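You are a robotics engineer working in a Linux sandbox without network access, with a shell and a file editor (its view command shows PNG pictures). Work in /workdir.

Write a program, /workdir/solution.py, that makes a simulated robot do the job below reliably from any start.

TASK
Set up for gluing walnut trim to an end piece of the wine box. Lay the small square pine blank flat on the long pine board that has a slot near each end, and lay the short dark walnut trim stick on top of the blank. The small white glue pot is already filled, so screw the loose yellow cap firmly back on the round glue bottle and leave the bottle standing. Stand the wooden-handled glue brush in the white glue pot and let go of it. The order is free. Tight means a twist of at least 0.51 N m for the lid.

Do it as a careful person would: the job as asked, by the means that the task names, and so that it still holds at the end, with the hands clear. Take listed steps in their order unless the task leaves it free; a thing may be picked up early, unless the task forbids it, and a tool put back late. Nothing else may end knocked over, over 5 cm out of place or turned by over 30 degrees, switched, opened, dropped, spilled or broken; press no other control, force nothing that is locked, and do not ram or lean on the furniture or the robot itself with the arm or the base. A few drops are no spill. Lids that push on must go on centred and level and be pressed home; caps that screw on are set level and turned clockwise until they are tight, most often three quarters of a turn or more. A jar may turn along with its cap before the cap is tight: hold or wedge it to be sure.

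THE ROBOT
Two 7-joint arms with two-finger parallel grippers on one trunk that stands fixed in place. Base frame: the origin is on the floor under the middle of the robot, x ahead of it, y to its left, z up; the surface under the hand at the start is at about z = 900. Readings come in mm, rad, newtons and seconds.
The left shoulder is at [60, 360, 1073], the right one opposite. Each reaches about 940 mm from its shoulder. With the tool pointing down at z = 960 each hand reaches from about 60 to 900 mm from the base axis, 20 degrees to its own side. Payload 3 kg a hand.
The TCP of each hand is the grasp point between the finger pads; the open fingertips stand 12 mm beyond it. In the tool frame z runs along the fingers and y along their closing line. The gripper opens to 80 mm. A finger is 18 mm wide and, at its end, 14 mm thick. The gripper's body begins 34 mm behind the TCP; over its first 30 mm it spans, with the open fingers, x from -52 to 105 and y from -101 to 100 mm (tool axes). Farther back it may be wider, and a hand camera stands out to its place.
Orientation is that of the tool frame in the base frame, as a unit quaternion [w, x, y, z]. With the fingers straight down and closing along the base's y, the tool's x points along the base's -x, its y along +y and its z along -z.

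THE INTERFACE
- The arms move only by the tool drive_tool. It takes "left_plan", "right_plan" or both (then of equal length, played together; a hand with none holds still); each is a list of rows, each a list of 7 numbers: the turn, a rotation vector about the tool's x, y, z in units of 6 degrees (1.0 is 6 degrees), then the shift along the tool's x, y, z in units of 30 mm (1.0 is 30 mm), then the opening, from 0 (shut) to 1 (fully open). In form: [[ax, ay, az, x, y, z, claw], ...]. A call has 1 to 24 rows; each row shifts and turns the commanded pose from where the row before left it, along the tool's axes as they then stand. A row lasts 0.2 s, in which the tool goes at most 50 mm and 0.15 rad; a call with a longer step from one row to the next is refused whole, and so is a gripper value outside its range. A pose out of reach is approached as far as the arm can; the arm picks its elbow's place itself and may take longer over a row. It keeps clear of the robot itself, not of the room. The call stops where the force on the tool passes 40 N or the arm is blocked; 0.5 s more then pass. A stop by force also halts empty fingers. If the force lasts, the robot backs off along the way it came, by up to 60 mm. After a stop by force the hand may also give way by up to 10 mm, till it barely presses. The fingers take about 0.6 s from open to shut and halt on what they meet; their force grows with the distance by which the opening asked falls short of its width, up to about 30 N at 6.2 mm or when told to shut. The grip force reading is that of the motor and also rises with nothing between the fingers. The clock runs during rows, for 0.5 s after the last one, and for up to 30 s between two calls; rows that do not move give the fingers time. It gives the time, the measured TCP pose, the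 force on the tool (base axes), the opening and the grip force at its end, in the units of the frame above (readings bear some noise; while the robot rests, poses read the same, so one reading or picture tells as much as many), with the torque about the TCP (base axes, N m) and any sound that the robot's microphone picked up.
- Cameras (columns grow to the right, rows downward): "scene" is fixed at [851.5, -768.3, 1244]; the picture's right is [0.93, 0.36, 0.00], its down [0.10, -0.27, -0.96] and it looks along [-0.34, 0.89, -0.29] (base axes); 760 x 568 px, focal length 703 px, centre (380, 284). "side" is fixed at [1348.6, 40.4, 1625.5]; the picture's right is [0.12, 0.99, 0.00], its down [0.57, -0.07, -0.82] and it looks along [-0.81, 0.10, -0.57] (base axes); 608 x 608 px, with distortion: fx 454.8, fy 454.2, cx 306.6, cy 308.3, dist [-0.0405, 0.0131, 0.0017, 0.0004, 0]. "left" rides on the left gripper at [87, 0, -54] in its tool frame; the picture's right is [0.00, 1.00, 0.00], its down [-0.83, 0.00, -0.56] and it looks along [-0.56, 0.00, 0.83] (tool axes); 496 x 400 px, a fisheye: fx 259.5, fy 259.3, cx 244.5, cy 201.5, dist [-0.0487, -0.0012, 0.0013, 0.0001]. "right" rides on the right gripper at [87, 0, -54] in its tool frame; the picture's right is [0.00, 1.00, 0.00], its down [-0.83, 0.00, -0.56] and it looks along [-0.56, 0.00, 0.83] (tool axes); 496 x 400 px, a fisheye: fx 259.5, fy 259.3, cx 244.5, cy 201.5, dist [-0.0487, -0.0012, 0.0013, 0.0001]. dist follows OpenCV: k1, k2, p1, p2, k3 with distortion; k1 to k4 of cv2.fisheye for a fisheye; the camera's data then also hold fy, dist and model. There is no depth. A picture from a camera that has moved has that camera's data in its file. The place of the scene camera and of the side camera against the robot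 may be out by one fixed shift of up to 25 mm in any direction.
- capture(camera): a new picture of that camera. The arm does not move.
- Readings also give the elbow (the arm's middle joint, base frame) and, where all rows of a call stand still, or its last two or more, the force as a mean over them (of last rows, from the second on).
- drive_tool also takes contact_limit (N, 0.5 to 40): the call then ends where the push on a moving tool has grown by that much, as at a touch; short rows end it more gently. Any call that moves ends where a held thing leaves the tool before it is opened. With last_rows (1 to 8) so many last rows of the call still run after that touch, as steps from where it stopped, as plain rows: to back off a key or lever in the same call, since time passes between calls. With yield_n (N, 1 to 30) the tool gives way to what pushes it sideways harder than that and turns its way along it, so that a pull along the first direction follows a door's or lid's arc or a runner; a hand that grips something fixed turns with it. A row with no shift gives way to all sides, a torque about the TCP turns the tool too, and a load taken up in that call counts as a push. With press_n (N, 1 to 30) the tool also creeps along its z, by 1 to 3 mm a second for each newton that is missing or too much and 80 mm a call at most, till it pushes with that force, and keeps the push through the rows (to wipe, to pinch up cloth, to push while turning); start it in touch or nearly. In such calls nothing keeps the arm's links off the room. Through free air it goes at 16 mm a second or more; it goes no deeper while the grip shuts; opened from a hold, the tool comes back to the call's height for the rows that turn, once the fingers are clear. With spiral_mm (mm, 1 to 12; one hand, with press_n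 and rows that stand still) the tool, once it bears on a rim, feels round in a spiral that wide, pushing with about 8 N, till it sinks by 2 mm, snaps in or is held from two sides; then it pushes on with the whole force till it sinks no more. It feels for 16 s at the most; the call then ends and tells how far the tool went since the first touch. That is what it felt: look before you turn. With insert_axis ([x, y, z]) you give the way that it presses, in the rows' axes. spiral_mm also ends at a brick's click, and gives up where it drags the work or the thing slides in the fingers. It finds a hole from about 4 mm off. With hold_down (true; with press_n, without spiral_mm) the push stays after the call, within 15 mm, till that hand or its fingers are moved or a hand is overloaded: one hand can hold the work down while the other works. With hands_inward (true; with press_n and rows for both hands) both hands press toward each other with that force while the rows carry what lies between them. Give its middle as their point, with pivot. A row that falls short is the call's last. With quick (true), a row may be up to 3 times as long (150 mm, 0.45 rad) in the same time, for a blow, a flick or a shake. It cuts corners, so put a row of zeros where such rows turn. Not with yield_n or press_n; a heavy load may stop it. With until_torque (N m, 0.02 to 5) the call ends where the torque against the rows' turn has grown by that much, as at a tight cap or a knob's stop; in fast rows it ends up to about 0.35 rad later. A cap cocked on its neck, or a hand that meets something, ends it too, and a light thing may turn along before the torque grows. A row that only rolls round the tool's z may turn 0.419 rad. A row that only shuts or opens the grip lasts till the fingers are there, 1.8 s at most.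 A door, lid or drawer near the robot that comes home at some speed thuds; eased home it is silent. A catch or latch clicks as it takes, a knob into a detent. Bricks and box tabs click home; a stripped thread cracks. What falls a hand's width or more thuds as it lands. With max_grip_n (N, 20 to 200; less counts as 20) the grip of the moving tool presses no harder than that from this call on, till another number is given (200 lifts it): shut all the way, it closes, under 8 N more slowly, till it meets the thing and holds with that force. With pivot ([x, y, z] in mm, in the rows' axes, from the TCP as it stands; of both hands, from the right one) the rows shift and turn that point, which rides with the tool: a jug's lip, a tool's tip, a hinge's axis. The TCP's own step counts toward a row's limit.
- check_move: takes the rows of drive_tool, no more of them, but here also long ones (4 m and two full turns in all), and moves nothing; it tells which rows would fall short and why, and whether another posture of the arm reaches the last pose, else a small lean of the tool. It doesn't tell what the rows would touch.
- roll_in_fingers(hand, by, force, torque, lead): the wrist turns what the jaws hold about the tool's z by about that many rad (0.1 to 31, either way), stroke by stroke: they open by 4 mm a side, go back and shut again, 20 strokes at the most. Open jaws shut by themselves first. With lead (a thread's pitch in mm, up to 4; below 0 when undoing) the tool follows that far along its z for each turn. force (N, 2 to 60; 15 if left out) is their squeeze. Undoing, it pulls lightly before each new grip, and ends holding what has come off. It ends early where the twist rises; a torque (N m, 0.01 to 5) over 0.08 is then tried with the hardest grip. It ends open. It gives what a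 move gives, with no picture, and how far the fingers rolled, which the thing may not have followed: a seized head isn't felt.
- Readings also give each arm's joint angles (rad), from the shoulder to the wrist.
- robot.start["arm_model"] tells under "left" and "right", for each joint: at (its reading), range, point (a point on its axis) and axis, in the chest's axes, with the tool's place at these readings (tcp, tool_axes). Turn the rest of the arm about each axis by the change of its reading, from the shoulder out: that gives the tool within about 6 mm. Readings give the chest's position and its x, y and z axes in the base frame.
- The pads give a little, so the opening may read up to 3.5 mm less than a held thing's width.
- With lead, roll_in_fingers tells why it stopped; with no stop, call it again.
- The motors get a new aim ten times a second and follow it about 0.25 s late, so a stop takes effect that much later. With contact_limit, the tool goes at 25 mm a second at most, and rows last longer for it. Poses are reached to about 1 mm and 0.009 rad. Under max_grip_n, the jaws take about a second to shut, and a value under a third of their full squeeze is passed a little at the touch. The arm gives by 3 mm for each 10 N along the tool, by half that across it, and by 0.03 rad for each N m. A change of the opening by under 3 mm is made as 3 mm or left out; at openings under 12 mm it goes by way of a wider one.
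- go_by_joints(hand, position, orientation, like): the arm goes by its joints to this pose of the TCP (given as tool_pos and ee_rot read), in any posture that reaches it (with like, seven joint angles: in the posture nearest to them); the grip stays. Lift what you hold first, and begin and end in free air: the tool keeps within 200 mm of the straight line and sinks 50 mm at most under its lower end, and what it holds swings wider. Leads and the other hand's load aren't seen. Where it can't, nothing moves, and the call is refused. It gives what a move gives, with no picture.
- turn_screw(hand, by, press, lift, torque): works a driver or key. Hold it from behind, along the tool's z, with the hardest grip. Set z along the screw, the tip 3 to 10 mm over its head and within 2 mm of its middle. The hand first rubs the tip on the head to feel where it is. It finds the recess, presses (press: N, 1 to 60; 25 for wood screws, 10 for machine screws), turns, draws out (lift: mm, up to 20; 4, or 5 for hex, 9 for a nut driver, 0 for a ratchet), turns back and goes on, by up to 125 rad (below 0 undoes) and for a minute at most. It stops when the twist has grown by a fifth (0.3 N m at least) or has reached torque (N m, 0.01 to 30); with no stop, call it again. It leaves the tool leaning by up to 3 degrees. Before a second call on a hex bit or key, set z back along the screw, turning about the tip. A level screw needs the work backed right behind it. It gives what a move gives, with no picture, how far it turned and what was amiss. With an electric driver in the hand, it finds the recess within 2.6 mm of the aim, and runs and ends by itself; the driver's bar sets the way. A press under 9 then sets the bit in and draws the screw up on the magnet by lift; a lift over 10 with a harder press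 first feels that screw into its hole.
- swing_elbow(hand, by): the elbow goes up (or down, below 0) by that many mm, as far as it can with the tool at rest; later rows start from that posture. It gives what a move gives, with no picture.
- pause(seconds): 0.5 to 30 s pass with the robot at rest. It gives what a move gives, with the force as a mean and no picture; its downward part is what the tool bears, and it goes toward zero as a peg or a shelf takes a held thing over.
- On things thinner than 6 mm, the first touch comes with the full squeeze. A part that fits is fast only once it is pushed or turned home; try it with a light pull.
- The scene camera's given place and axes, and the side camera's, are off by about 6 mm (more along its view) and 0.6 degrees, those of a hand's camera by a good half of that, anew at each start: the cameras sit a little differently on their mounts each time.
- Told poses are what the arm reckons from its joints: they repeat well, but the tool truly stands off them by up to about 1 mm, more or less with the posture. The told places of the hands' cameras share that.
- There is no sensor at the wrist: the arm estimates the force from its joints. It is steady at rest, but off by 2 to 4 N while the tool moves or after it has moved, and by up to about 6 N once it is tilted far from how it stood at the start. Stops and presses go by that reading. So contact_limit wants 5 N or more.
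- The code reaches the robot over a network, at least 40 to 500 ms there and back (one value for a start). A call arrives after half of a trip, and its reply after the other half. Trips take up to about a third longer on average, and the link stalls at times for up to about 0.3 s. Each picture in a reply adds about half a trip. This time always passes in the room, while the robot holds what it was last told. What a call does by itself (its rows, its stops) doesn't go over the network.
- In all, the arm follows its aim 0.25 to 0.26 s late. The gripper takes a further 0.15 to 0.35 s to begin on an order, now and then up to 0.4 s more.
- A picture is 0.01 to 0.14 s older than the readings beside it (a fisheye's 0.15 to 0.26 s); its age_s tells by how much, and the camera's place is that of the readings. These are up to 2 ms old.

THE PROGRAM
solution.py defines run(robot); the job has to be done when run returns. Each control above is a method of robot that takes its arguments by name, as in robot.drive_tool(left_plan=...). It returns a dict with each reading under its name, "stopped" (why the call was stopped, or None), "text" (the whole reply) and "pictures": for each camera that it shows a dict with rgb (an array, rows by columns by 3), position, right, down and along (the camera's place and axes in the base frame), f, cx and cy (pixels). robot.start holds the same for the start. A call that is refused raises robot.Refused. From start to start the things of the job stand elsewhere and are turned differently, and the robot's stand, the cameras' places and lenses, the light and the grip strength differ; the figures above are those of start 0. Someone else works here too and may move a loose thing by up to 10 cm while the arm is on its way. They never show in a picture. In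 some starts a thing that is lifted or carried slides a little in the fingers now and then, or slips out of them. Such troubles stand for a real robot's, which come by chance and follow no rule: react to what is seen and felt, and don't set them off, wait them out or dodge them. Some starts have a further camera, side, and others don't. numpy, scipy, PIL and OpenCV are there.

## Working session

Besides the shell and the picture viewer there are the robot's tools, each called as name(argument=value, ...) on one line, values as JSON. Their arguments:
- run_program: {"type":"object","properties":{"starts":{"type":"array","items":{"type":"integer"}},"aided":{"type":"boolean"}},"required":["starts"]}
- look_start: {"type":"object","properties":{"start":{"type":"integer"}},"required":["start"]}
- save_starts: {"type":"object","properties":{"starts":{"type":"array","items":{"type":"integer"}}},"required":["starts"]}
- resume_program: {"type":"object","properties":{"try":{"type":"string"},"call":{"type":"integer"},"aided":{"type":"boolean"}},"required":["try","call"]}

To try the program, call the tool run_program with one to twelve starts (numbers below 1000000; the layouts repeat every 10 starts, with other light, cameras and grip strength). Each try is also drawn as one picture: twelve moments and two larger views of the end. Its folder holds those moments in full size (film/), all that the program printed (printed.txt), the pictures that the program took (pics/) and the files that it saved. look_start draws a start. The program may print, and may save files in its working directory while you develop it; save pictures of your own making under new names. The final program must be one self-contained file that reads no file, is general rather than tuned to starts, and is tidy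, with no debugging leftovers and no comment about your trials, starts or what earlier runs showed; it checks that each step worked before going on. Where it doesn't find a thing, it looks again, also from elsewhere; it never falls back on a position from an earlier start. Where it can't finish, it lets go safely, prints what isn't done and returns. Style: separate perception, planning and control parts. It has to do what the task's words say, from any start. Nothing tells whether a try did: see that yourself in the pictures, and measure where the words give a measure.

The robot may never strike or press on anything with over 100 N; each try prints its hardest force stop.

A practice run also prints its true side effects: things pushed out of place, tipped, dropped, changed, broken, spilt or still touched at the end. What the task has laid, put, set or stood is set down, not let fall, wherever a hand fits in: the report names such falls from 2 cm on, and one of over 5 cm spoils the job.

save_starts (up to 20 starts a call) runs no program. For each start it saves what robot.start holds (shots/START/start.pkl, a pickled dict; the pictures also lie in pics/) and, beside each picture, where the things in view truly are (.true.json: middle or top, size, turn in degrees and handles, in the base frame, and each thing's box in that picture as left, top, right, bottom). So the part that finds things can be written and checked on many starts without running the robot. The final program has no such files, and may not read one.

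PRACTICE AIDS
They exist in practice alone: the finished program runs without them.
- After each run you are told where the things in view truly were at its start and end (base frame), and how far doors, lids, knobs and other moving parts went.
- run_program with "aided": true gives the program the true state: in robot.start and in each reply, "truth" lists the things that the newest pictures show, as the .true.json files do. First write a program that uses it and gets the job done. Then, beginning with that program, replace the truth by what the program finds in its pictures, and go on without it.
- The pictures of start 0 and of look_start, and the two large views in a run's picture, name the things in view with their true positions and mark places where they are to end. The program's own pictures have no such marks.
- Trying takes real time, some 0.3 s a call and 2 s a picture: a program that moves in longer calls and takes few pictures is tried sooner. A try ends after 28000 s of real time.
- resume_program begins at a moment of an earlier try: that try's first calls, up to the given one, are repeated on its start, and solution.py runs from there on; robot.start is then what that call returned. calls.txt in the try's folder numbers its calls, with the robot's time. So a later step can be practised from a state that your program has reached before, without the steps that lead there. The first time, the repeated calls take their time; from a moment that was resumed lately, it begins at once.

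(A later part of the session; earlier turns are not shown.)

```bash
cd /workdir/dev; cat p1_view.py p2_bench.py
```

```text
# ---------------------------------------------------------------- perception: cameras

CAMERA = Pose.facing([87.0, 0.0, -54.0], [-0.559, 0.0, 0.829], np.array([0.0, 1.0, 0.0]))


def corners(low, high):
    return np.array(list(itertools.product(*zip(low, high))), float)


@dataclass(frozen=True)
class Grid:
    """Level square cells; an array on the grid is indexed [x, y]."""
    origin: np.ndarray
    cell: float
    shape: tuple

    @staticmethod
    def between(low, high, cell):
        low = np.floor(np.asarray(low[:2]) / cell) * cell
        return Grid(low, cell, tuple(np.ceil((np.asarray(high[:2]) - low) / cell).astype(int) + 1))

    @staticmethod
    def around(point, radius, cell):
        return Grid.between(np.asarray(point[:2]) - radius, np.asarray(point[:2]) + radius, cell)

    def points(self, z):
        xy = np.moveaxis(np.indices(self.shape, np.float32), 0, -1) * self.cell + self.origin.astype(np.float32)
        return np.dstack([xy, np.full(self.shape, z, np.float32)])

    def point(self, index, z=BENCH):
        return at_height(self.origin + np.asarray(index) * self.cell, z)

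    def index(self, points):
        return (np.asarray(points)[..., :2] - self.origin) / self.cell

    def read(self, array, points, outside=0.0):
        index = np.moveaxis(self.index(points), -1, 0)
        return ndimage.map_coordinates(array, index, order=0, cval=outside)


LIGHT, PINE, WALNUT, YELLOW, ORANGE, GREY = range(6)
CUE_SCALE = 2048


def ramp(values, start, end):
    return np.clip((values - start) / (end - start), 0, 1)


def colour_cues(rgb, clear):
    """Brightness and the likeness to five colours, all judged against the bench's wood in the same picture."""
    red, green, blue = np.moveaxis(np.log(cv2.GaussianBlur(rgb, None, 0.6) + 6), -1, 0)
    light, warmth, redness = (red + green) / 2, red - blue, red - green
    wood = clear & (warmth > 0.14) & (warmth < 0.5) & (light > 4.8)
    wood = wood if wood.sum() > 500 else clear
    light, warmth, redness = (plane - np.median(plane[wood]) for plane in (light, warmth, redness))
    return np.array([light,
                     light + 2 * warmth - redness,
                     ramp(-light, 0.15, 0.6) * (0.35 + 0.65 * ramp(redness, -0.01, 0.06)),
                     ramp(warmth - 2.5 * redness, 0.1, 0.45),
                     ramp(warmth, 0.08, 0.33) * ramp(redness, 0.02, 0.08) * ramp(light, -0.7, -0.4),
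                     ramp(-warmth, 0.0, 0.4) * ramp(light, -0.8, -0.5)])


class View:
    """One picture of a hand's fisheye camera. `mounts` holds each camera's offset from its told place."""

    def __init__(self, hand, picture, opening, mounts):
        self.hand, self.mounts = hand, mounts
        axes = np.column_stack([picture["right"], picture["down"], picture["along"]])
        self.told = Pose(np.array(picture["position"], float), Rotation.from_matrix(axes).as_matrix())
        self.focal = np.array([picture["f"], picture["fy"]], np.float32)
        self.middle = np.array([picture["cx"], picture["cy"]], np.float32)
        self.lens = np.array(picture["dist"], float)
        self.rgb = np.ascontiguousarray(picture["rgb"], np.uint8)
        self.clear = self.unhidden(opening)
        self.cues = (colour_cues(self.rgb.astype(np.float32), self.clear > 0) * CUE_SCALE).astype(np.int16)

    @property
    def pose(self):
        return self.told @ self.mounts[self.hand]

    def image_of(self, local):
        radius = np.hypot(local[..., 0], local[..., 1]) + 1e-6
        angle = np.arctan2(radius, local[..., 2])
        bent = angle * np.polyval([*self.lens[::-1], 1.0], np.minimum(angle, 1.5) ** 2)
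        return (local[..., :2] * (bent / radius)[..., None] * self.focal + self.middle).astype(np.float32)

    def project(self, points):
        return self.image_of(self.pose.local(points))

    def unhidden(self, opening):
        """The pixels inside the lens's circle that the gripper does not cover."""
        mask = np.zeros(self.rgb.shape[:2], np.uint8)
        cv2.circle(mask, tuple(int(v) for v in self.middle), int(1.02 * self.focal[0]), 1, -1)
        half = opening / 2
        for side in (np.array([1, 1, 1]), np.array([1, -1, 1])):
            tip = corners([-9, half, -10], [9, half + 16, 12]) * side
            root = corners([-10, half + 8, -36], [12, half + 31, -20]) * side
            for part in (tip, np.vstack([tip[::2], root])):
                cv2.fillConvexPoly(mask, cv2.convexHull(self.image_of(CAMERA.local(part)).astype(np.int32)), 0)
        body = self.image_of(CAMERA.local([[15, y, -34] for y in range(-120, 121, 10)]))
        cv2.fillPoly(mask, [np.vstack([body, [[2000, 2000], [-2000, 2000]]]).astype(np.int32)], 0)
        return cv2.erode(mask, cv2.getStructuringElement(cv2.MORPH_ELLIPSE, (21, 21)))

    def hide(self, points):
        """Leaves out the pixels covered by a body with these outer points."""
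        hull = cv2.convexHull(self.project(points).astype(np.int32))
        cv2.fillConvexPoly(self.clear, hull, 0)
        cv2.polylines(self.clear, [hull], True, 0, 12)

    def sample(self, points, cue=None):
        """The colours, or one cue, at these points in space, and whether they are seen."""
        pixels = self.project(points)
        flat = pixels.reshape(-1, pixels.shape[-2], 2)
        image, scale = (self.rgb, 1) if cue is None else (self.cues[cue], CUE_SCALE)
        values = cv2.remap(image, flat, None, cv2.INTER_LINEAR) / np.float32(scale)
        seen = cv2.remap(self.clear, flat, None, cv2.INTER_NEAREST) > 0
        return values.reshape(pixels.shape[:-1] + values.shape[2:]), seen.reshape(pixels.shape[:-1])


def nearness(view, points):
    """How much a view counts at these points: the more, the nearer and steeper it looks at them."""
    rays = view.pose.p - points
    return (rays[..., 2] * 200 / (rays ** 2).sum(-1)) ** 3


def weighted_mean(sights):
    """Of (values, weights) pairs; NaN where all weights are zero."""
    total = weights = 0.0
    for values, weight in sights:
        total, weights = total + weight * values, weights + weight
    return np.where(weights > 0, total / np.maximum(weights, 1e-12), np.nan)


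def blend(views, points, cue):
    """A cue at points in space as the nearer views see it; NaN where none does."""
    def sight(view):
        values, seen = view.sample(points, cue)
        return values, seen * nearness(view, points)

    return weighted_mean(map(sight, views)).astype(np.float32)


def grain(view, grid, fine=2.0, coarse=9.0):
    """The view laid on the bench's plane with only its local pattern left, and where it is seen."""
    rgb, seen = view.sample(grid.points(BENCH))
    weight = seen.astype(np.float32)
    light = np.log(rgb.mean(2) + 8) * weight

    def blurred(image, width):
        sigma = width / grid.cell
        return cv2.GaussianBlur(image, None, sigma) / (cv2.GaussianBlur(weight, None, sigma) + 1e-4)

    pattern = (blurred(light, fine) - blurred(light, coarse)) * weight
    return pattern / np.sqrt(blurred(pattern ** 2, coarse) + 0.006 ** 2), seen


def shared_marks(first, second, patterns):
    """Pairs of places on the bench's plane at which two views show the same mark."""
    (grid_a, image_a, seen_a), (grid_b, image_b, seen_b) = patterns[first], patterns[second]
    half, slack, pairs = 14, 12, []
    for i, j in itertools.product(*(range(half, n - half, 20) for n in grid_a.shape)):
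        k, l = np.round(grid_b.index(grid_a.point((i, j)))).astype(int)
        patch = np.s_[i - half:i + half + 1, j - half:j + half + 1]
        field_ = np.s_[k - half - slack:k + half + slack + 1, l - half - slack:l + half + slack + 1]
        if min(k, l) < half + slack or k + half + slack >= grid_b.shape[0] or l + half + slack >= grid_b.shape[1]:
            continue
        if not (seen_a[patch].all() and seen_b[field_].all()):
            continue
        score = cv2.matchTemplate(image_b[field_], image_a[patch], cv2.TM_CCOEFF_NORMED)
        m, n = np.unravel_index(score.argmax(), score.shape)
        if score[m, n] < 0.65 or not (0 < m < 2 * slack and 0 < n < 2 * slack):
            continue
        slopes = np.gradient(score[m - 1:m + 2, n - 1:n + 2])
        bend = -np.array([[*(np.diff(score[m - 1:m + 2, n], 2)), np.gradient(slopes[0], axis=1)[1, 1]],
                          [np.gradient(slopes[0], axis=1)[1, 1], *(np.diff(score[m, n - 1:n + 2], 2))]])
        if np.linalg.eigvalsh(bend)[0] > 0.03:
            peak = np.array([m, n]) - slack + np.linalg.solve(bend, [slopes[0][1, 1], slopes[1][1, 1]])
            pairs.append((grid_a.point((i, j)), grid_b.point(np.array([k, l]) + peak)))
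    return pairs


def calibrate(views, mounts):
    """Sets each camera's offset on its mount so that all views agree on the bench's grain."""
    patterns = []
    for view in views:
        grid = Grid.around(view.pose.p, 380, 2.0)
        patterns.append((grid, *grain(view, grid)))
    sights = []
    for pair in itertools.combinations(range(len(views)), 2):
        if np.linalg.norm(views[pair[0]].pose.p - views[pair[1]].pose.p) < 520:
            marks = shared_marks(*pair, patterns)
            if marks:
                sights.append([(views[n], views[n].pose.local(places)) for n, places in zip(pair, zip(*marks))])

    def offsets(numbers):
        return {hand: Pose(part[:3], Rotation.from_rotvec(part[3:] / 500).as_matrix())
                for hand, part in zip(HANDS, numbers.reshape(2, 6))}

    def misfit(numbers):
        trial = offsets(numbers)

        def landing(view, rays):
            pose = view.told @ trial[view.hand]
            rays = rays @ pose.R.T
            return pose.p[:2] + rays[:, :2] * (BENCH - pose.p[2]) / rays[:, 2:]

        return np.concatenate([(landing(*a) - landing(*b)).ravel() for a, b in sights] + [numbers / 5])

    numbers = np.zeros(12)
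    for scale in (4.0, 1.5, 0.6):
        numbers = optimize.least_squares(misfit, numbers, loss="cauchy", f_scale=scale).x
    mounts.update(offsets(numbers))
# ---------------------------------------------------------------- perception: the bench and its clutter

SURVEY_HEIGHT = 1340.0
TALLEST = 1225.0


def plane_warp(grid, eye, z, to_grid, to_eye):
    """The map between the cells in which two eyes, looking at the bench's plane, see a point at height z."""
    near = (eye[2] - z) / (eye[2] - BENCH)
    far = (to_eye[2] - BENCH) / (to_eye[2] - z)
    start = to_eye[:2] + (eye[:2] + (grid.origin - eye[:2]) * near - to_eye[:2]) * far
    scale, (row, column) = near * far * grid.cell / to_grid.cell, to_grid.index(start)
    return np.array([[scale, 0, column], [0, scale, row]])


def warped(image, warp, grid, border=0.0, flags=cv2.INTER_LINEAR):
    return cv2.warpAffine(image, warp, grid.shape[::-1], flags=flags | cv2.WARP_INVERSE_MAP, borderValue=border)


def surface_heights(views):
    """Plane-sweep stereo: for each view, the greatest height at which each ray may meet a surface (NaN if unsure),
    and whether that height is the only one that fits."""
    eyes = [view.pose.p for view in views]
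    grids = [Grid.around(eye, 440, 3.0) for eye in eyes]
    patterns = [grain(view, grid, 2.2, 10.0)[0] for view, grid in zip(views, grids)]
    levels = SURVEY_HEIGHT - 1 / (1 / (SURVEY_HEIGHT - BENCH) + 2.6e-5 * np.arange(-3, 80))
    results = []
    for eye, grid, pattern in zip(eyes, grids, patterns):
        gaps = np.linalg.norm(np.array(eyes) - eye, axis=1)
        partners = [n for n in np.argsort(gaps) if 60 < gaps[n] < 430][:7]
        scores = np.zeros((len(levels), *grid.shape), np.float32)
        for level, z in enumerate(levels):
            top = [np.zeros(grid.shape, np.float32) for _ in range(3)]
            for n in partners:
                partner = warped(patterns[n], plane_warp(grid, eye, z, grids[n], eyes[n]), grid)
                score = np.minimum(cv2.blur(pattern * partner, (11, 11)), 1.0)
                for rank in range(3):
                    top[rank], score = np.maximum(top[rank], score), np.minimum(top[rank], score)
            scores[level] = sum(top) / 3 + 0.08 * (abs(z - BENCH) < 1)
        best, likeliest = scores.max(0), levels[scores.argmax(0)]
        highest = levels[::-1][(scores[::-1] > 0.75 * best).argmax(0)]
        sure = highest < likeliest + 10
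        height = np.where(sure, likeliest, highest).astype(np.float32)
        height[(best < 0.42) | (height < BENCH - 7)] = np.nan
        results.append((eye, grid, height, np.where(sure, height, np.nan).astype(np.float32)))
    return results


@dataclass(frozen=True)
class Bench:
    """`front` lies on the front edge with x inward; `bare` and `heights` tell what stands in each cell,
    and `plain` whether it looks as even as bare wood."""
    front: Pose
    grid: Grid
    bare: np.ndarray
    heights: np.ndarray
    plain: np.ndarray

    def depth(self, points):
        return (np.asarray(points) - self.front.p) @ self.front.R[:, 0]

    def whole(self, cell):
        top = self.grid.points(BENCH)[self.bare]
        return Grid.between(top.min(0) - 40, top.max(0) + 40, cell)


def front_edge(views, top):
    """The straight side of the bench's top that faces the robot, from points on the top."""
    def support(inward):
        depths = top @ heading(inward)
        nearest = np.percentile(depths, 0.3)
        return (depths < nearest + 25).sum() * (nearest > 0)

    inward = max(range(-120, 121), key=support)
    frame = Pose(at_height(heading(inward) * np.percentile(top @ heading(inward), 0.3), BENCH), turn(UP, inward))
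    reach = frame.local(top)
    along = np.arange(*np.percentile(reach[reach[:, 0] < 40, 1], [2, 98]), 8.0)
    across = np.arange(-30.0, 70.0)
    lines = frame.carry(np.dstack([*np.meshgrid(across, along), np.zeros((len(along), len(across)))]))
    found = []
    for view in views:
        rgb, seen = view.sample(lines)
        step = ndimage.gaussian_filter1d(rgb[..., 0] * 2 - rgb[..., 2], 1.5, axis=1, order=1)
        good = seen.all(1) & (np.linalg.norm((lines[:, 0] - view.pose.p)[:, :2], axis=1) < 380)
        found += zip(along[good], across[step.argmax(1)[good]])
    along, across = np.array(found).T
    line = [0.0, np.median(across)]
    for scale in (5.0, 1.0):
        line = optimize.least_squares(lambda k: np.polyval(k, along) - across, line, loss="cauchy", f_scale=scale).x
    return frame @ Pose(np.array([line[1], 0.0, 0.0]), turn(UP, -np.degrees(np.arctan(line[0]))))


def map_bench(views):
    """Carves away the space that rays pass through on their way to a surface; what is left may be solid."""
    surfaces = surface_heights(views)
    eyes = np.array([eye for eye, *_ in surfaces])
    grid = Grid.between(eyes.min(0) - 400, eyes.max(0) + 400, 5.0)
    levels = np.arange(BENCH + 6, 1140, 6.0)
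    passed, met = np.zeros((2, len(levels), *grid.shape), np.uint8)
    for eye, own_grid, *maps in surfaces:
        for level, z in enumerate(levels):
            warp = plane_warp(grid, UP * 1e9, z, own_grid, eye)
            highest, sure = (warped(heights, warp, grid, np.nan, cv2.INTER_NEAREST) for heights in maps)
            passed[level] += highest < z - 2
            met[level] += np.abs(sure - z) < 5
    free = passed >= 2
    heights = np.where(free.any(0), levels[free.argmax(0)] - 6, TALLEST)
    solid = (met >= 2) & (met > passed)
    heights = np.maximum(heights, (solid * levels[:, None, None]).max(0))
    bare = ndimage.binary_opening((heights == BENCH) & (passed[0] >= 2), iterations=2)
    if not bare.any():
        raise Trouble("the bench is not in sight")
    parts, _ = ndimage.label(bare | ndimage.binary_opening(heights < BENCH + 45, iterations=3))
    bare &= parts == np.bincount(parts[bare]).argmax()
    front = front_edge(views, grid.points(BENCH)[bare])
    plain = ndimage.morphological_gradient(np.nan_to_num(blend(views, grid.points(BENCH), LIGHT), nan=-9), 3) < 0.22
    return Bench(front, grid, bare & (front.local(grid.points(BENCH))[..., 0] > 0), heights, plain)
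```

```bash
cd /workdir/dev; cat p4_body.py p5_plan.py
```

```text
# ---------------------------------------------------------------- planning: the robot's body

def box_skin(low, high, spacing):
    """Points all over the faces of a box."""
    ticks = [np.linspace(a, b, int(np.ceil((b - a) / spacing)) + 1) for a, b in zip(low, high)]
    points = np.array(list(itertools.product(*ticks)))
    return points[((points == low) | (points == high)).any(1)]


def with_radius(points, radius):
    return np.column_stack([points, np.full(len(points), float(radius))])


PALM = with_radius(np.vstack([
    box_skin([-20, -100, -50], [20, 100, -34], 22), box_skin([-30, -100, -100], [30, 100, -62], 30),
    box_skin([-52, -20, -82], [-32, 20, -46], 22), box_skin([80, -13, -76], [106, 13, -44], 16),
    box_skin([-22, -88, -150], [22, 88, -120], 45), np.linspace([30, 0, -90], [80, 0, -62], 4)]), 2)
FINGER = np.vstack([box_skin([-9, 0, -8], [9, 14, 12], 10), corners([-10, 8, -30], [10, 26, -20])])
SLACK = 0.15


def hand_balls(opening):
    """The gripper as balls (x, y, z, radius) in the tool frame."""
    finger = FINGER + [0, opening / 2, 0]
    return np.vstack([PALM, with_radius(finger, 0), with_radius(finger * [1, -1, 1], 0)])


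def angle_about(axis, start, end):
    """The turn about an axis that brings one direction nearest to another."""
    return np.arctan2(np.cross(start, end) @ axis, (start * end).sum(-1) - (start @ axis) * (end @ axis))


def two_turns(outer, inner, start, end, side):
    """The turns about two crossed axes that bring one direction to another; `side` picks one of the two pairs."""
    kept = (end @ outer)[..., None] * outer + (start @ inner)[..., None] * inner
    spare = (start ** 2).sum(-1) - (kept ** 2).sum(-1)
    middle = kept + (side * np.sqrt(np.where(spare > 0, spare, np.nan)))[..., None] * np.cross(outer, inner)
    return angle_about(outer, middle, end), angle_about(inner, start, middle)


class Arm:
    """Kinematics of one arm, for many postures at once, and its links as balls."""

    def __init__(self, model, chest):
        self.at = np.array(model["at"])
        self.low, self.high = np.array(model["range"]).T
        self.points = chest.carry(model["point"])
        self.axes = np.array([chest.R @ unit(axis) for axis in model["axis"]])
        self.tool = chest @ Pose(np.array(model["tcp"]), Rotation.from_matrix(np.array(model["tool_axes"]).T).as_matrix())
        self.skews = np.array([np.cross(np.eye(3), axis) for axis in self.axes])
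        self.shoulder = self.points[0]
        self.links, self.balls = self.link_balls()

    def link_balls(self):
        shoulder, _, upper, elbow, wrist, _, flange = self.points
        _, pitch, _, bend, twist, flex, _ = self.axes
        fore = twist * np.sign(twist @ (wrist - elbow))
        flex = flex * -np.sign(shoulder[1])
        back = -self.tool.R[:, 2]
        rods = [(0, shoulder - 330 * UP, shoulder - 120 * UP, 78),
                (1, shoulder - 65 * pitch, shoulder + 65 * pitch, 68),
                (2, shoulder, upper, 66),
                (3, elbow - 55 * bend, elbow + 55 * bend, 62),
                (4, wrist - 370 * fore, wrist - 240 * fore, 62),
                (5, wrist - 220 * fore + 40 * flex, wrist - 130 * fore + 85 * flex, 45),
                (5, wrist - 130 * fore + 85 * flex, wrist + 75 * flex, 50),
                (6, wrist - 10 * flex, wrist + 20 * flex, 54),
                (6, flange + 35 * back, flange + 150 * back, 52)]
        links, balls = [], []
        for link, start, end, radius in rods:
            count = int(np.ceil(np.linalg.norm(end - start) / 45)) + 1
            links += [link] * count
            balls.append(with_radius(np.linspace(start, end, count), radius))
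        return np.array(links), np.vstack(balls)

    def spin(self, joint, angles):
        skew, angles = self.skews[joint], angles[:, None, None]
        return np.eye(3) + np.sin(angles) * skew + (1 - np.cos(angles)) * (skew @ skew)

    def frames(self, postures):
        """How each link has turned and shifted since the model's posture."""
        turns = np.tile(np.eye(3), (len(postures), 8, 1, 1))
        shifts = np.zeros((len(postures), 8, 3))
        for i, point in enumerate(self.points):
            turns[:, i + 1] = turns[:, i] @ self.spin(i, postures[:, i] - self.at[i])
            shifts[:, i + 1] = shifts[:, i] + (turns[:, i] - turns[:, i + 1]) @ point
        return turns, shifts

    def tools(self, turns, shifts):
        return turns[:, 7] @ self.tool.p + shifts[:, 7], turns[:, 7] @ self.tool.R

    def pose(self, posture):
        p, R = self.tools(*self.frames(posture[None]))
        return Pose(p[0], R[0])

    def link_centres(self, turns, shifts):
        return np.einsum("nkij,kj->nki", turns[:, self.links], self.balls[:, :3]) + shifts[:, self.links]

    def slack(self, postures):
        """How far the joints are from their stops."""
        return np.minimum(postures - self.low, self.high - postures).min(-1)

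    def postures(self, pose):
        """Postures that give a pose, in closed form, for settings of the last joint all over its range."""
        shoulder, _, _, elbow, wrist, _, flange = self.points
        settings = np.arange(self.low[6], self.high[6], 0.1) - self.at[6]
        roll, wrist_side, shoulder_side = np.array(list(itertools.product(settings, (1, -1), (1, -1)))).T
        whole = pose @ self.tool.inverse()
        sixth = whole.R @ self.spin(6, -roll)
        reach = whole.carry(flange) + sixth @ (wrist - flange) - shoulder
        fore, upper = wrist - elbow, shoulder - elbow
        cosine = (fore @ fore + upper @ upper - (reach ** 2).sum(1)) / (2 * np.linalg.norm(fore) * np.linalg.norm(upper))
        folded = angle_about(self.axes[3], fore, upper)
        bend = folded - np.sign(folded) * np.arccos(np.where(np.abs(cosine) < 1, cosine, np.nan))
        twist, flex = two_turns(*self.axes[4:6], -np.einsum("nji,nj->ni", sixth, reach), self.spin(3, -bend) @ upper - fore, wrist_side)
        third = sixth @ self.spin(5, -flex) @ self.spin(4, -twist) @ self.spin(3, -bend)
        slew, lift = two_turns(*self.axes[:2], self.axes[2], third @ self.axes[2], shoulder_side)
        swivel = angle_about(self.axes[2], self.axes[3], self.spin(1, -lift) @ self.spin(0, -slew) @ third @ self.axes[3])
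        middle = (self.low + self.high) / 2
        postures = middle + wrap(self.at + np.column_stack([slew, lift, swivel, bend, twist, flex, roll]) - middle, 2 * np.pi)
        return postures[self.slack(postures) > SLACK]

    def solve(self, places, axes, postures, rounds):
        """Follows the tool to nearby poses with the least joint motion, as the robot does; also gives the error left."""
        for left in range(rounds, -1, -1):
            turns, shifts = self.frames(postures)
            p, R = self.tools(turns, shifts)
            twist = np.cross(R, axes, axis=1).sum(2) / 2
            error = np.hstack([(places - p) / 300, twist])
            if not left:
                return postures, 300 * np.linalg.norm(error, axis=1)
            spins = np.einsum("nkij,kj->nki", turns[:, :7], self.axes)
            levers = p[:, None] - np.einsum("nkij,kj->nki", turns[:, :7], self.points) - shifts[:, :7]
            jacobian = np.concatenate([np.cross(spins, levers) / 300, spins], 2)
            normal = jacobian.transpose(0, 2, 1) @ jacobian + 0.002 * np.eye(6)
            step = (jacobian @ np.linalg.solve(normal, error[..., None]))[..., 0]
            step *= np.minimum(1, 0.4 / (np.abs(step).max(1, keepdims=True) + 1e-9))
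            postures = np.clip(postures + step, self.low + 0.04, self.high - 0.04)


STAND = with_radius(np.linspace([-190, 0, 760], [-190, 0, 1600], 21), 45)
# ---------------------------------------------------------------- planning: free space and motions

HAND_HULL = np.array([[0, 62, -68, 48], [0, -62, -68, 48], [-8, 0, -68, 52], [90, 0, -60, 26],
                      [0, 34, -10, 30], [0, -34, -10, 30]], float)
NO_LOAD = np.zeros((0, 4))
ROOMY, LEEWAY = 30.0, 3.0
KEY_STOPS = ("grip", "touch", "set", "end", "wound")


def distance_field(heights, cell, levels):
    """The distance to the nearest of some columns, over each cell at each level."""
    distances = np.full((len(levels), *heights.shape), 1000, np.float32)
    for first, level in enumerate(levels):
        across = cv2.distanceTransform((heights < level).astype(np.uint8), cv2.DIST_L2, cv2.DIST_MASK_PRECISE)
        for z, layer in zip(levels[first:], distances[first:]):
            np.minimum(layer, np.hypot(np.minimum(across, 1000) * cell, z - level), out=layer)
    return distances


class Space:
    """Distances to the bench, to its clutter and to the things of the job."""

    def __init__(self, bench=None, things=()):
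        self.bench, self.things = bench, dict(things)
        if bench is not None:
            cells = bench.grid.points(BENCH)
            along = bench.front.local(cells)[..., 1]
            ends = along[bench.bare].min() + 10, along[bench.bare].max() - 10
            self.clutter = np.where((bench.depth(cells) > 25) & (along > ends[0]) & (along < ends[1]), bench.heights, BENCH)
            for thing in self.things.values():
                self.clutter[thing.distance(cells + UP * (thing.foot[2] - BENCH)) < 25] = BENCH
            self.clutter = ndimage.grey_opening(self.clutter * (self.clutter > BENCH + 6), 3)
            parts, count = ndimage.label(self.clutter)
            sizes, marks = (np.bincount(each, minlength=count + 1)[parts] for each in (parts.ravel(), parts[~bench.plain]))
            self.clutter = ndimage.grey_dilation(self.clutter * (sizes > np.where(marks, 20, 400)), 3) + 3
            self.field = distance_field(self.clutter, bench.grid.cell, np.arange(BENCH + 5, TALLEST + 60, 10.0))

    @contextmanager
    def supposing(self, **things):
        """Lets plans be tried as if things stood elsewhere, or were gone."""
        known = self.things
        self.things = {name: thing for name, thing in (known | things).items() if thing is not None}
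        try:
            yield
        finally:
            self.things = known

    def to_bench(self, points):
        if self.bench is None:
            return points[..., 2] - TALLEST + ROOMY
        above, before = points[..., 2] - BENCH, -self.bench.depth(points)
        outside = np.hypot(np.maximum(above, 0), np.maximum(before, 0))
        return np.minimum(outside + np.minimum(np.maximum(above, before), 0), points[..., 2] - 745)

    def to_clutter(self, points):
        if self.bench is None:
            return np.full(points.shape[:-1], np.inf)
        index = np.moveaxis(self.bench.grid.index(points), -1, 0)
        level = (points[..., 2] - BENCH - 5) / 10
        above = np.maximum(level - len(self.field) + 1, 0) * 10
        return ndimage.map_coordinates(self.field, [level, *index], order=1, mode="nearest") - 5 + above

    def room(self, points, radii, touching=()):
        """The least gap between balls and anything that stands on the bench."""
        gaps = self.to_clutter(points)
        for name, thing in self.things.items():
            if name not in touching:
                gaps = np.minimum(gaps, thing.distance(points))
        return (gaps - radii).min(-1)


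@dataclass(frozen=True)
class Balls:
    """An obstacle of rows (x, y, z, radius)."""
    rows: np.ndarray

    def distance(self, points):
        return (np.linalg.norm(points[..., None, :] - self.rows[:, :3], axis=-1) - self.rows[:, 3]).min(-1)


@dataclass(frozen=True)
class Stop:
    """A pose that the tool goes to in a straight line, with this opening, this load and these contacts allowed."""
    pose: Pose
    opening: float = 80.0
    touching: tuple = ()
    load: np.ndarray = field(default_factory=lambda: NO_LOAD)


@dataclass(frozen=True)
class Plan:
    """One way of doing a step. `draft` gives its named stops from the things' places as then known, or None.

    `detours` are further arguments for the draft, each with its cost, that change only the way between the key stops."""
    hand: str
    draft: partial
    cost: float = 0.0
    detours: tuple = ()
    stops: dict = None
    postures: dict = None

    def __getitem__(self, name):
        return self.stops[name].pose


def placed(balls, places, axes):
    return balls[:, :3] @ axes.transpose(0, 2, 1) + places[:, None]


def stacked(poses):
    return np.array([pose.p for pose in poses]), np.array([pose.R for pose in poses])


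class Planner:
    """Tries plans against the arms' reach and the space, and finds routes between postures."""

    def __init__(self, arms):
        self.arms, self.space = arms, Space()
        self.random = np.random.default_rng(0)

    def body(self, hand, posture):
        """The whole arm as balls."""
        arm = self.arms[hand]
        frames = arm.frames(posture[None])
        centres = np.vstack([arm.link_centres(*frames)[0], placed(HAND_HULL, *arm.tools(*frames))[0]])
        return np.column_stack([centres, np.concatenate([arm.balls[:, 3], HAND_HULL[:, 3]])])

    def tool_room(self, places, axes, stop):
        """For each pose, the gap of the hand and its load to the things, and the hand's gap to the bench."""
        hand = hand_balls(stop.opening)
        balls = np.vstack([hand, stop.load])
        points = placed(balls, places, axes)
        to_bench = (self.space.to_bench(points[:, :len(hand)]) - hand[:, 3]).min(1)
        return self.space.room(points, balls[:, 3], stop.touching), to_bench

    def arm_room(self, hand, postures, others):
        """For each posture, the arm's spare gap to the space, to its own base and to the balls `others`."""
        arm = self.arms[hand]
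        frames = arm.frames(postures)
        centres, radii = arm.link_centres(*frames), arm.balls[:, 3]
        upper, lower, wrist = arm.links >= 2, arm.links >= 3, arm.links >= 5
        room = np.minimum(self.space.room(centres[:, upper], radii[upper]),
                          (self.space.to_bench(centres[:, lower]) - radii[lower]).min(1))
        hull = placed(HAND_HULL, *arm.tools(*frames))

        def apart(mine, theirs, their_radii):
            points = np.hstack([centres[:, mine], hull])
            gaps = np.linalg.norm(points[:, :, None] - theirs[..., None, :, :], axis=-1) - their_radii
            return (gaps.min(2) - np.concatenate([radii[mine], HAND_HULL[:, 3]])).min(1)

        others = np.vstack([others, STAND])
        own = apart(wrist, centres[:, ~lower], radii[~lower])
        return np.minimum(room - 12, np.minimum(apart(lower, others[:, :3], others[:, 3]), own) - 22)

    def trace(self, plan, leeway):
        """The plan's poses, the index of each stop among them and the hand's least gap; None if it collides."""
        stops = list(plan.stops.values())
        poses, marks, least = [], [], np.inf
        for before, stop in zip([None] + stops, stops):
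            leg = before.pose.line_to(stop.pose, 30, 12) if before else [stop.pose]
            room, to_bench = self.tool_room(*stacked(poses[-1:] + leg), stop)
            if min(room.min(), to_bench.min()) < -leeway:
                return None
            poses, least = poses + leg, min(least, room.min())
            marks.append(len(poses) - 1)
        return poses, marks, least

    def follow(self, hand, traced, posture, others, anew):
        """The traced plans that the arm can follow, each with its best postures."""
        arm = self.arms[hand]
        leeway, rounds, miss, jump = (0.0, 3, 3, 0.6) if anew else (LEEWAY, 6, 10, 1.3)
        length = max(len(poses) for _, poses, *_ in traced)
        tracks = [stacked(poses + poses[-1:] * (length - len(poses))) for _, poses, *_ in traced]
        places, axes = (np.array(part) for part in zip(*tracks))
        seeds = [arm.postures(poses[0]) if anew else posture[None] for _, poses, *_ in traced]
        seeds = [each[np.argsort(-arm.slack(each))[:24]] for each in seeds]
        owner = np.repeat(np.arange(len(traced)), [len(each) for each in seeds])
        ways = np.vstack(seeds)[:, None]
        rooms = np.array([least for *_, least in traced])[owner]
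        for step in range(length):
            now, error = arm.solve(places[owner, step], axes[owner, step], ways[:, -1], rounds)
            good = (error < miss) & (arm.slack(now) > SLACK - leeway / 40) & (np.abs(now - ways[:, -1]).max(1) < jump)
            owner, rooms, ways = owner[good], rooms[good], np.hstack([ways, now[:, None]])[good]
            if len(owner) and (step % 2 == 0 or step == length - 1):
                rooms = np.minimum(rooms, self.arm_room(hand, ways[:, -1], others) + 3 * leeway)
                owner, rooms, ways = (each[rooms > -leeway] for each in (owner, rooms, ways))
        whirl = np.abs(np.diff(ways, axis=1)).max((1, 2), initial=0.3) - 0.3
        costs = (0.25 * np.abs(ways[:, 1] - posture).max(1) + 0.15 * np.abs(ways[:, 1, 2]) + 4 * whirl
                 + 5 * np.maximum(0.4 - arm.slack(ways[:, 1:]).min(1), 0) + 3 * np.maximum(1 - rooms / ROOMY, 0) ** 2)
        plans = []
        for index in np.unique(owner):
            plan, _, marks, _ = traced[index]
            best = np.flatnonzero(owner == index)[costs[owner == index].argmin()]
            plans.append(replace(plan, cost=plan.cost + costs[best], postures=dict(zip(plan.stops, ways[best, 1:][marks]))))
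        return plans

    def attains(self, hand, stop, others):
        """Whether any posture puts the tool at a stop without a collision."""
        postures = self.arms[hand].postures(stop.pose)
        return (len(postures) > 0 and np.min(self.tool_room(*stacked([stop.pose]), stop)) >= 0
                and self.arm_room(hand, postures, others).max() > 0)

    def promising(self, plans, bodies):
        """Yields drafted plans, the cheapest first, leaving out those with a key stop that cannot be attained."""
        known, order = {}, itertools.count()

        def attained(hand, stop):
            key = hand, stop.opening, stop.pose.p.round().tobytes(), stop.pose.R.round(2).tobytes()
            if key not in known:
                known[key] = self.attains(hand, stop, bodies[other(hand)])
            return known[key]

        queue = sorted((plan.cost, next(order), plan) for plan in plans)
        while queue:
            plan = heapq.heappop(queue)[2]
            stops = plan.draft()
            if stops and all(attained(plan.hand, stops[name]) for name in KEY_STOPS if name in stops):
                for arguments, cost in plan.detours:
                    detour = Plan(plan.hand, partial(plan.draft, *arguments), plan.cost + cost)
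                    heapq.heappush(queue, (detour.cost, next(order), detour))
                yield replace(plan, stops=stops)

    def feasible(self, plans, postures, bodies):
        """Yields the plans that work from some posture, the better ones first."""
        traces = ((plan, self.trace(plan, 0.0)) for plan in itertools.islice(self.promising(plans, bodies), 1200))
        traced = itertools.islice(((plan, *trace) for plan, trace in traces if trace), 400)
        good = []
        while batch := list(itertools.islice(traced, 25)):
            for hand in HANDS:
                own = [entry for entry in batch if entry[0].hand == hand]
                good += self.follow(hand, own, postures[hand], bodies[other(hand)], True) if own else []
            good.sort(key=lambda plan: plan.cost)
            while good and good[0].cost < batch[-1][0].cost + 2.2:
                yield good.pop(0)
        yield from good

    def passable(self, hand, stops, posture, others):
        """Whether the arm can go through these stops from its posture; under way, it gets some leeway."""
        plan = Plan(hand, None, stops=stops)
        trace = self.trace(plan, LEEWAY)
        return bool(trace and self.follow(hand, [(plan, *trace)], posture, others, False))

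    def route(self, hand, start, goal, stop, others):
        """Postures to pass on the way from start to goal, keeping well clear of everything."""
        arm = self.arms[hand]

        def gaps(postures):
            room, to_bench = self.tool_room(*arm.tools(*arm.frames(postures)), replace(stop, touching=()))
            return np.minimum(np.minimum(room, to_bench), self.arm_room(hand, postures, others) + 12)

        ends = gaps(np.array([start, goal]))

        def clear(a, b):
            line = np.linspace(a, b, int(np.abs(b - a).max() / 0.09) + 2)
            allowed = [gap - 3 + 60 * np.abs(line - end).max(1) for gap, end in zip(ends, (start, goal))]
            return (gaps(line) > np.minimum(np.minimum(*allowed), ROOMY + 10)).all()

        if clear(start, goal):
            return [goal]
        vias = self.random.normal(start + self.random.random((300, 1)) * (goal - start), [0.4, 0.3, 0.4, 0.3, 0.9, 0.4, 1.0])
        vias = np.clip(vias - [0, 0.25, 0, 0, 0, 0, 0], arm.low + SLACK, arm.high - SLACK)
        vias = sorted(vias[gaps(vias) > 2 * ROOMY], key=lambda via: np.linalg.norm(via - start) + np.linalg.norm(via - goal))
        outward, inward = [], []
        for via in vias[:80]:
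            out, back = clear(start, via), clear(via, goal)
            if out and back:
                return [via, goal]
            outward, inward = outward + [via] * int(out), inward + [via] * int(back)
        for first, second in itertools.product(outward[:10], inward[:10]):
            if clear(first, second):
                return [first, second, goal]
        return None
```

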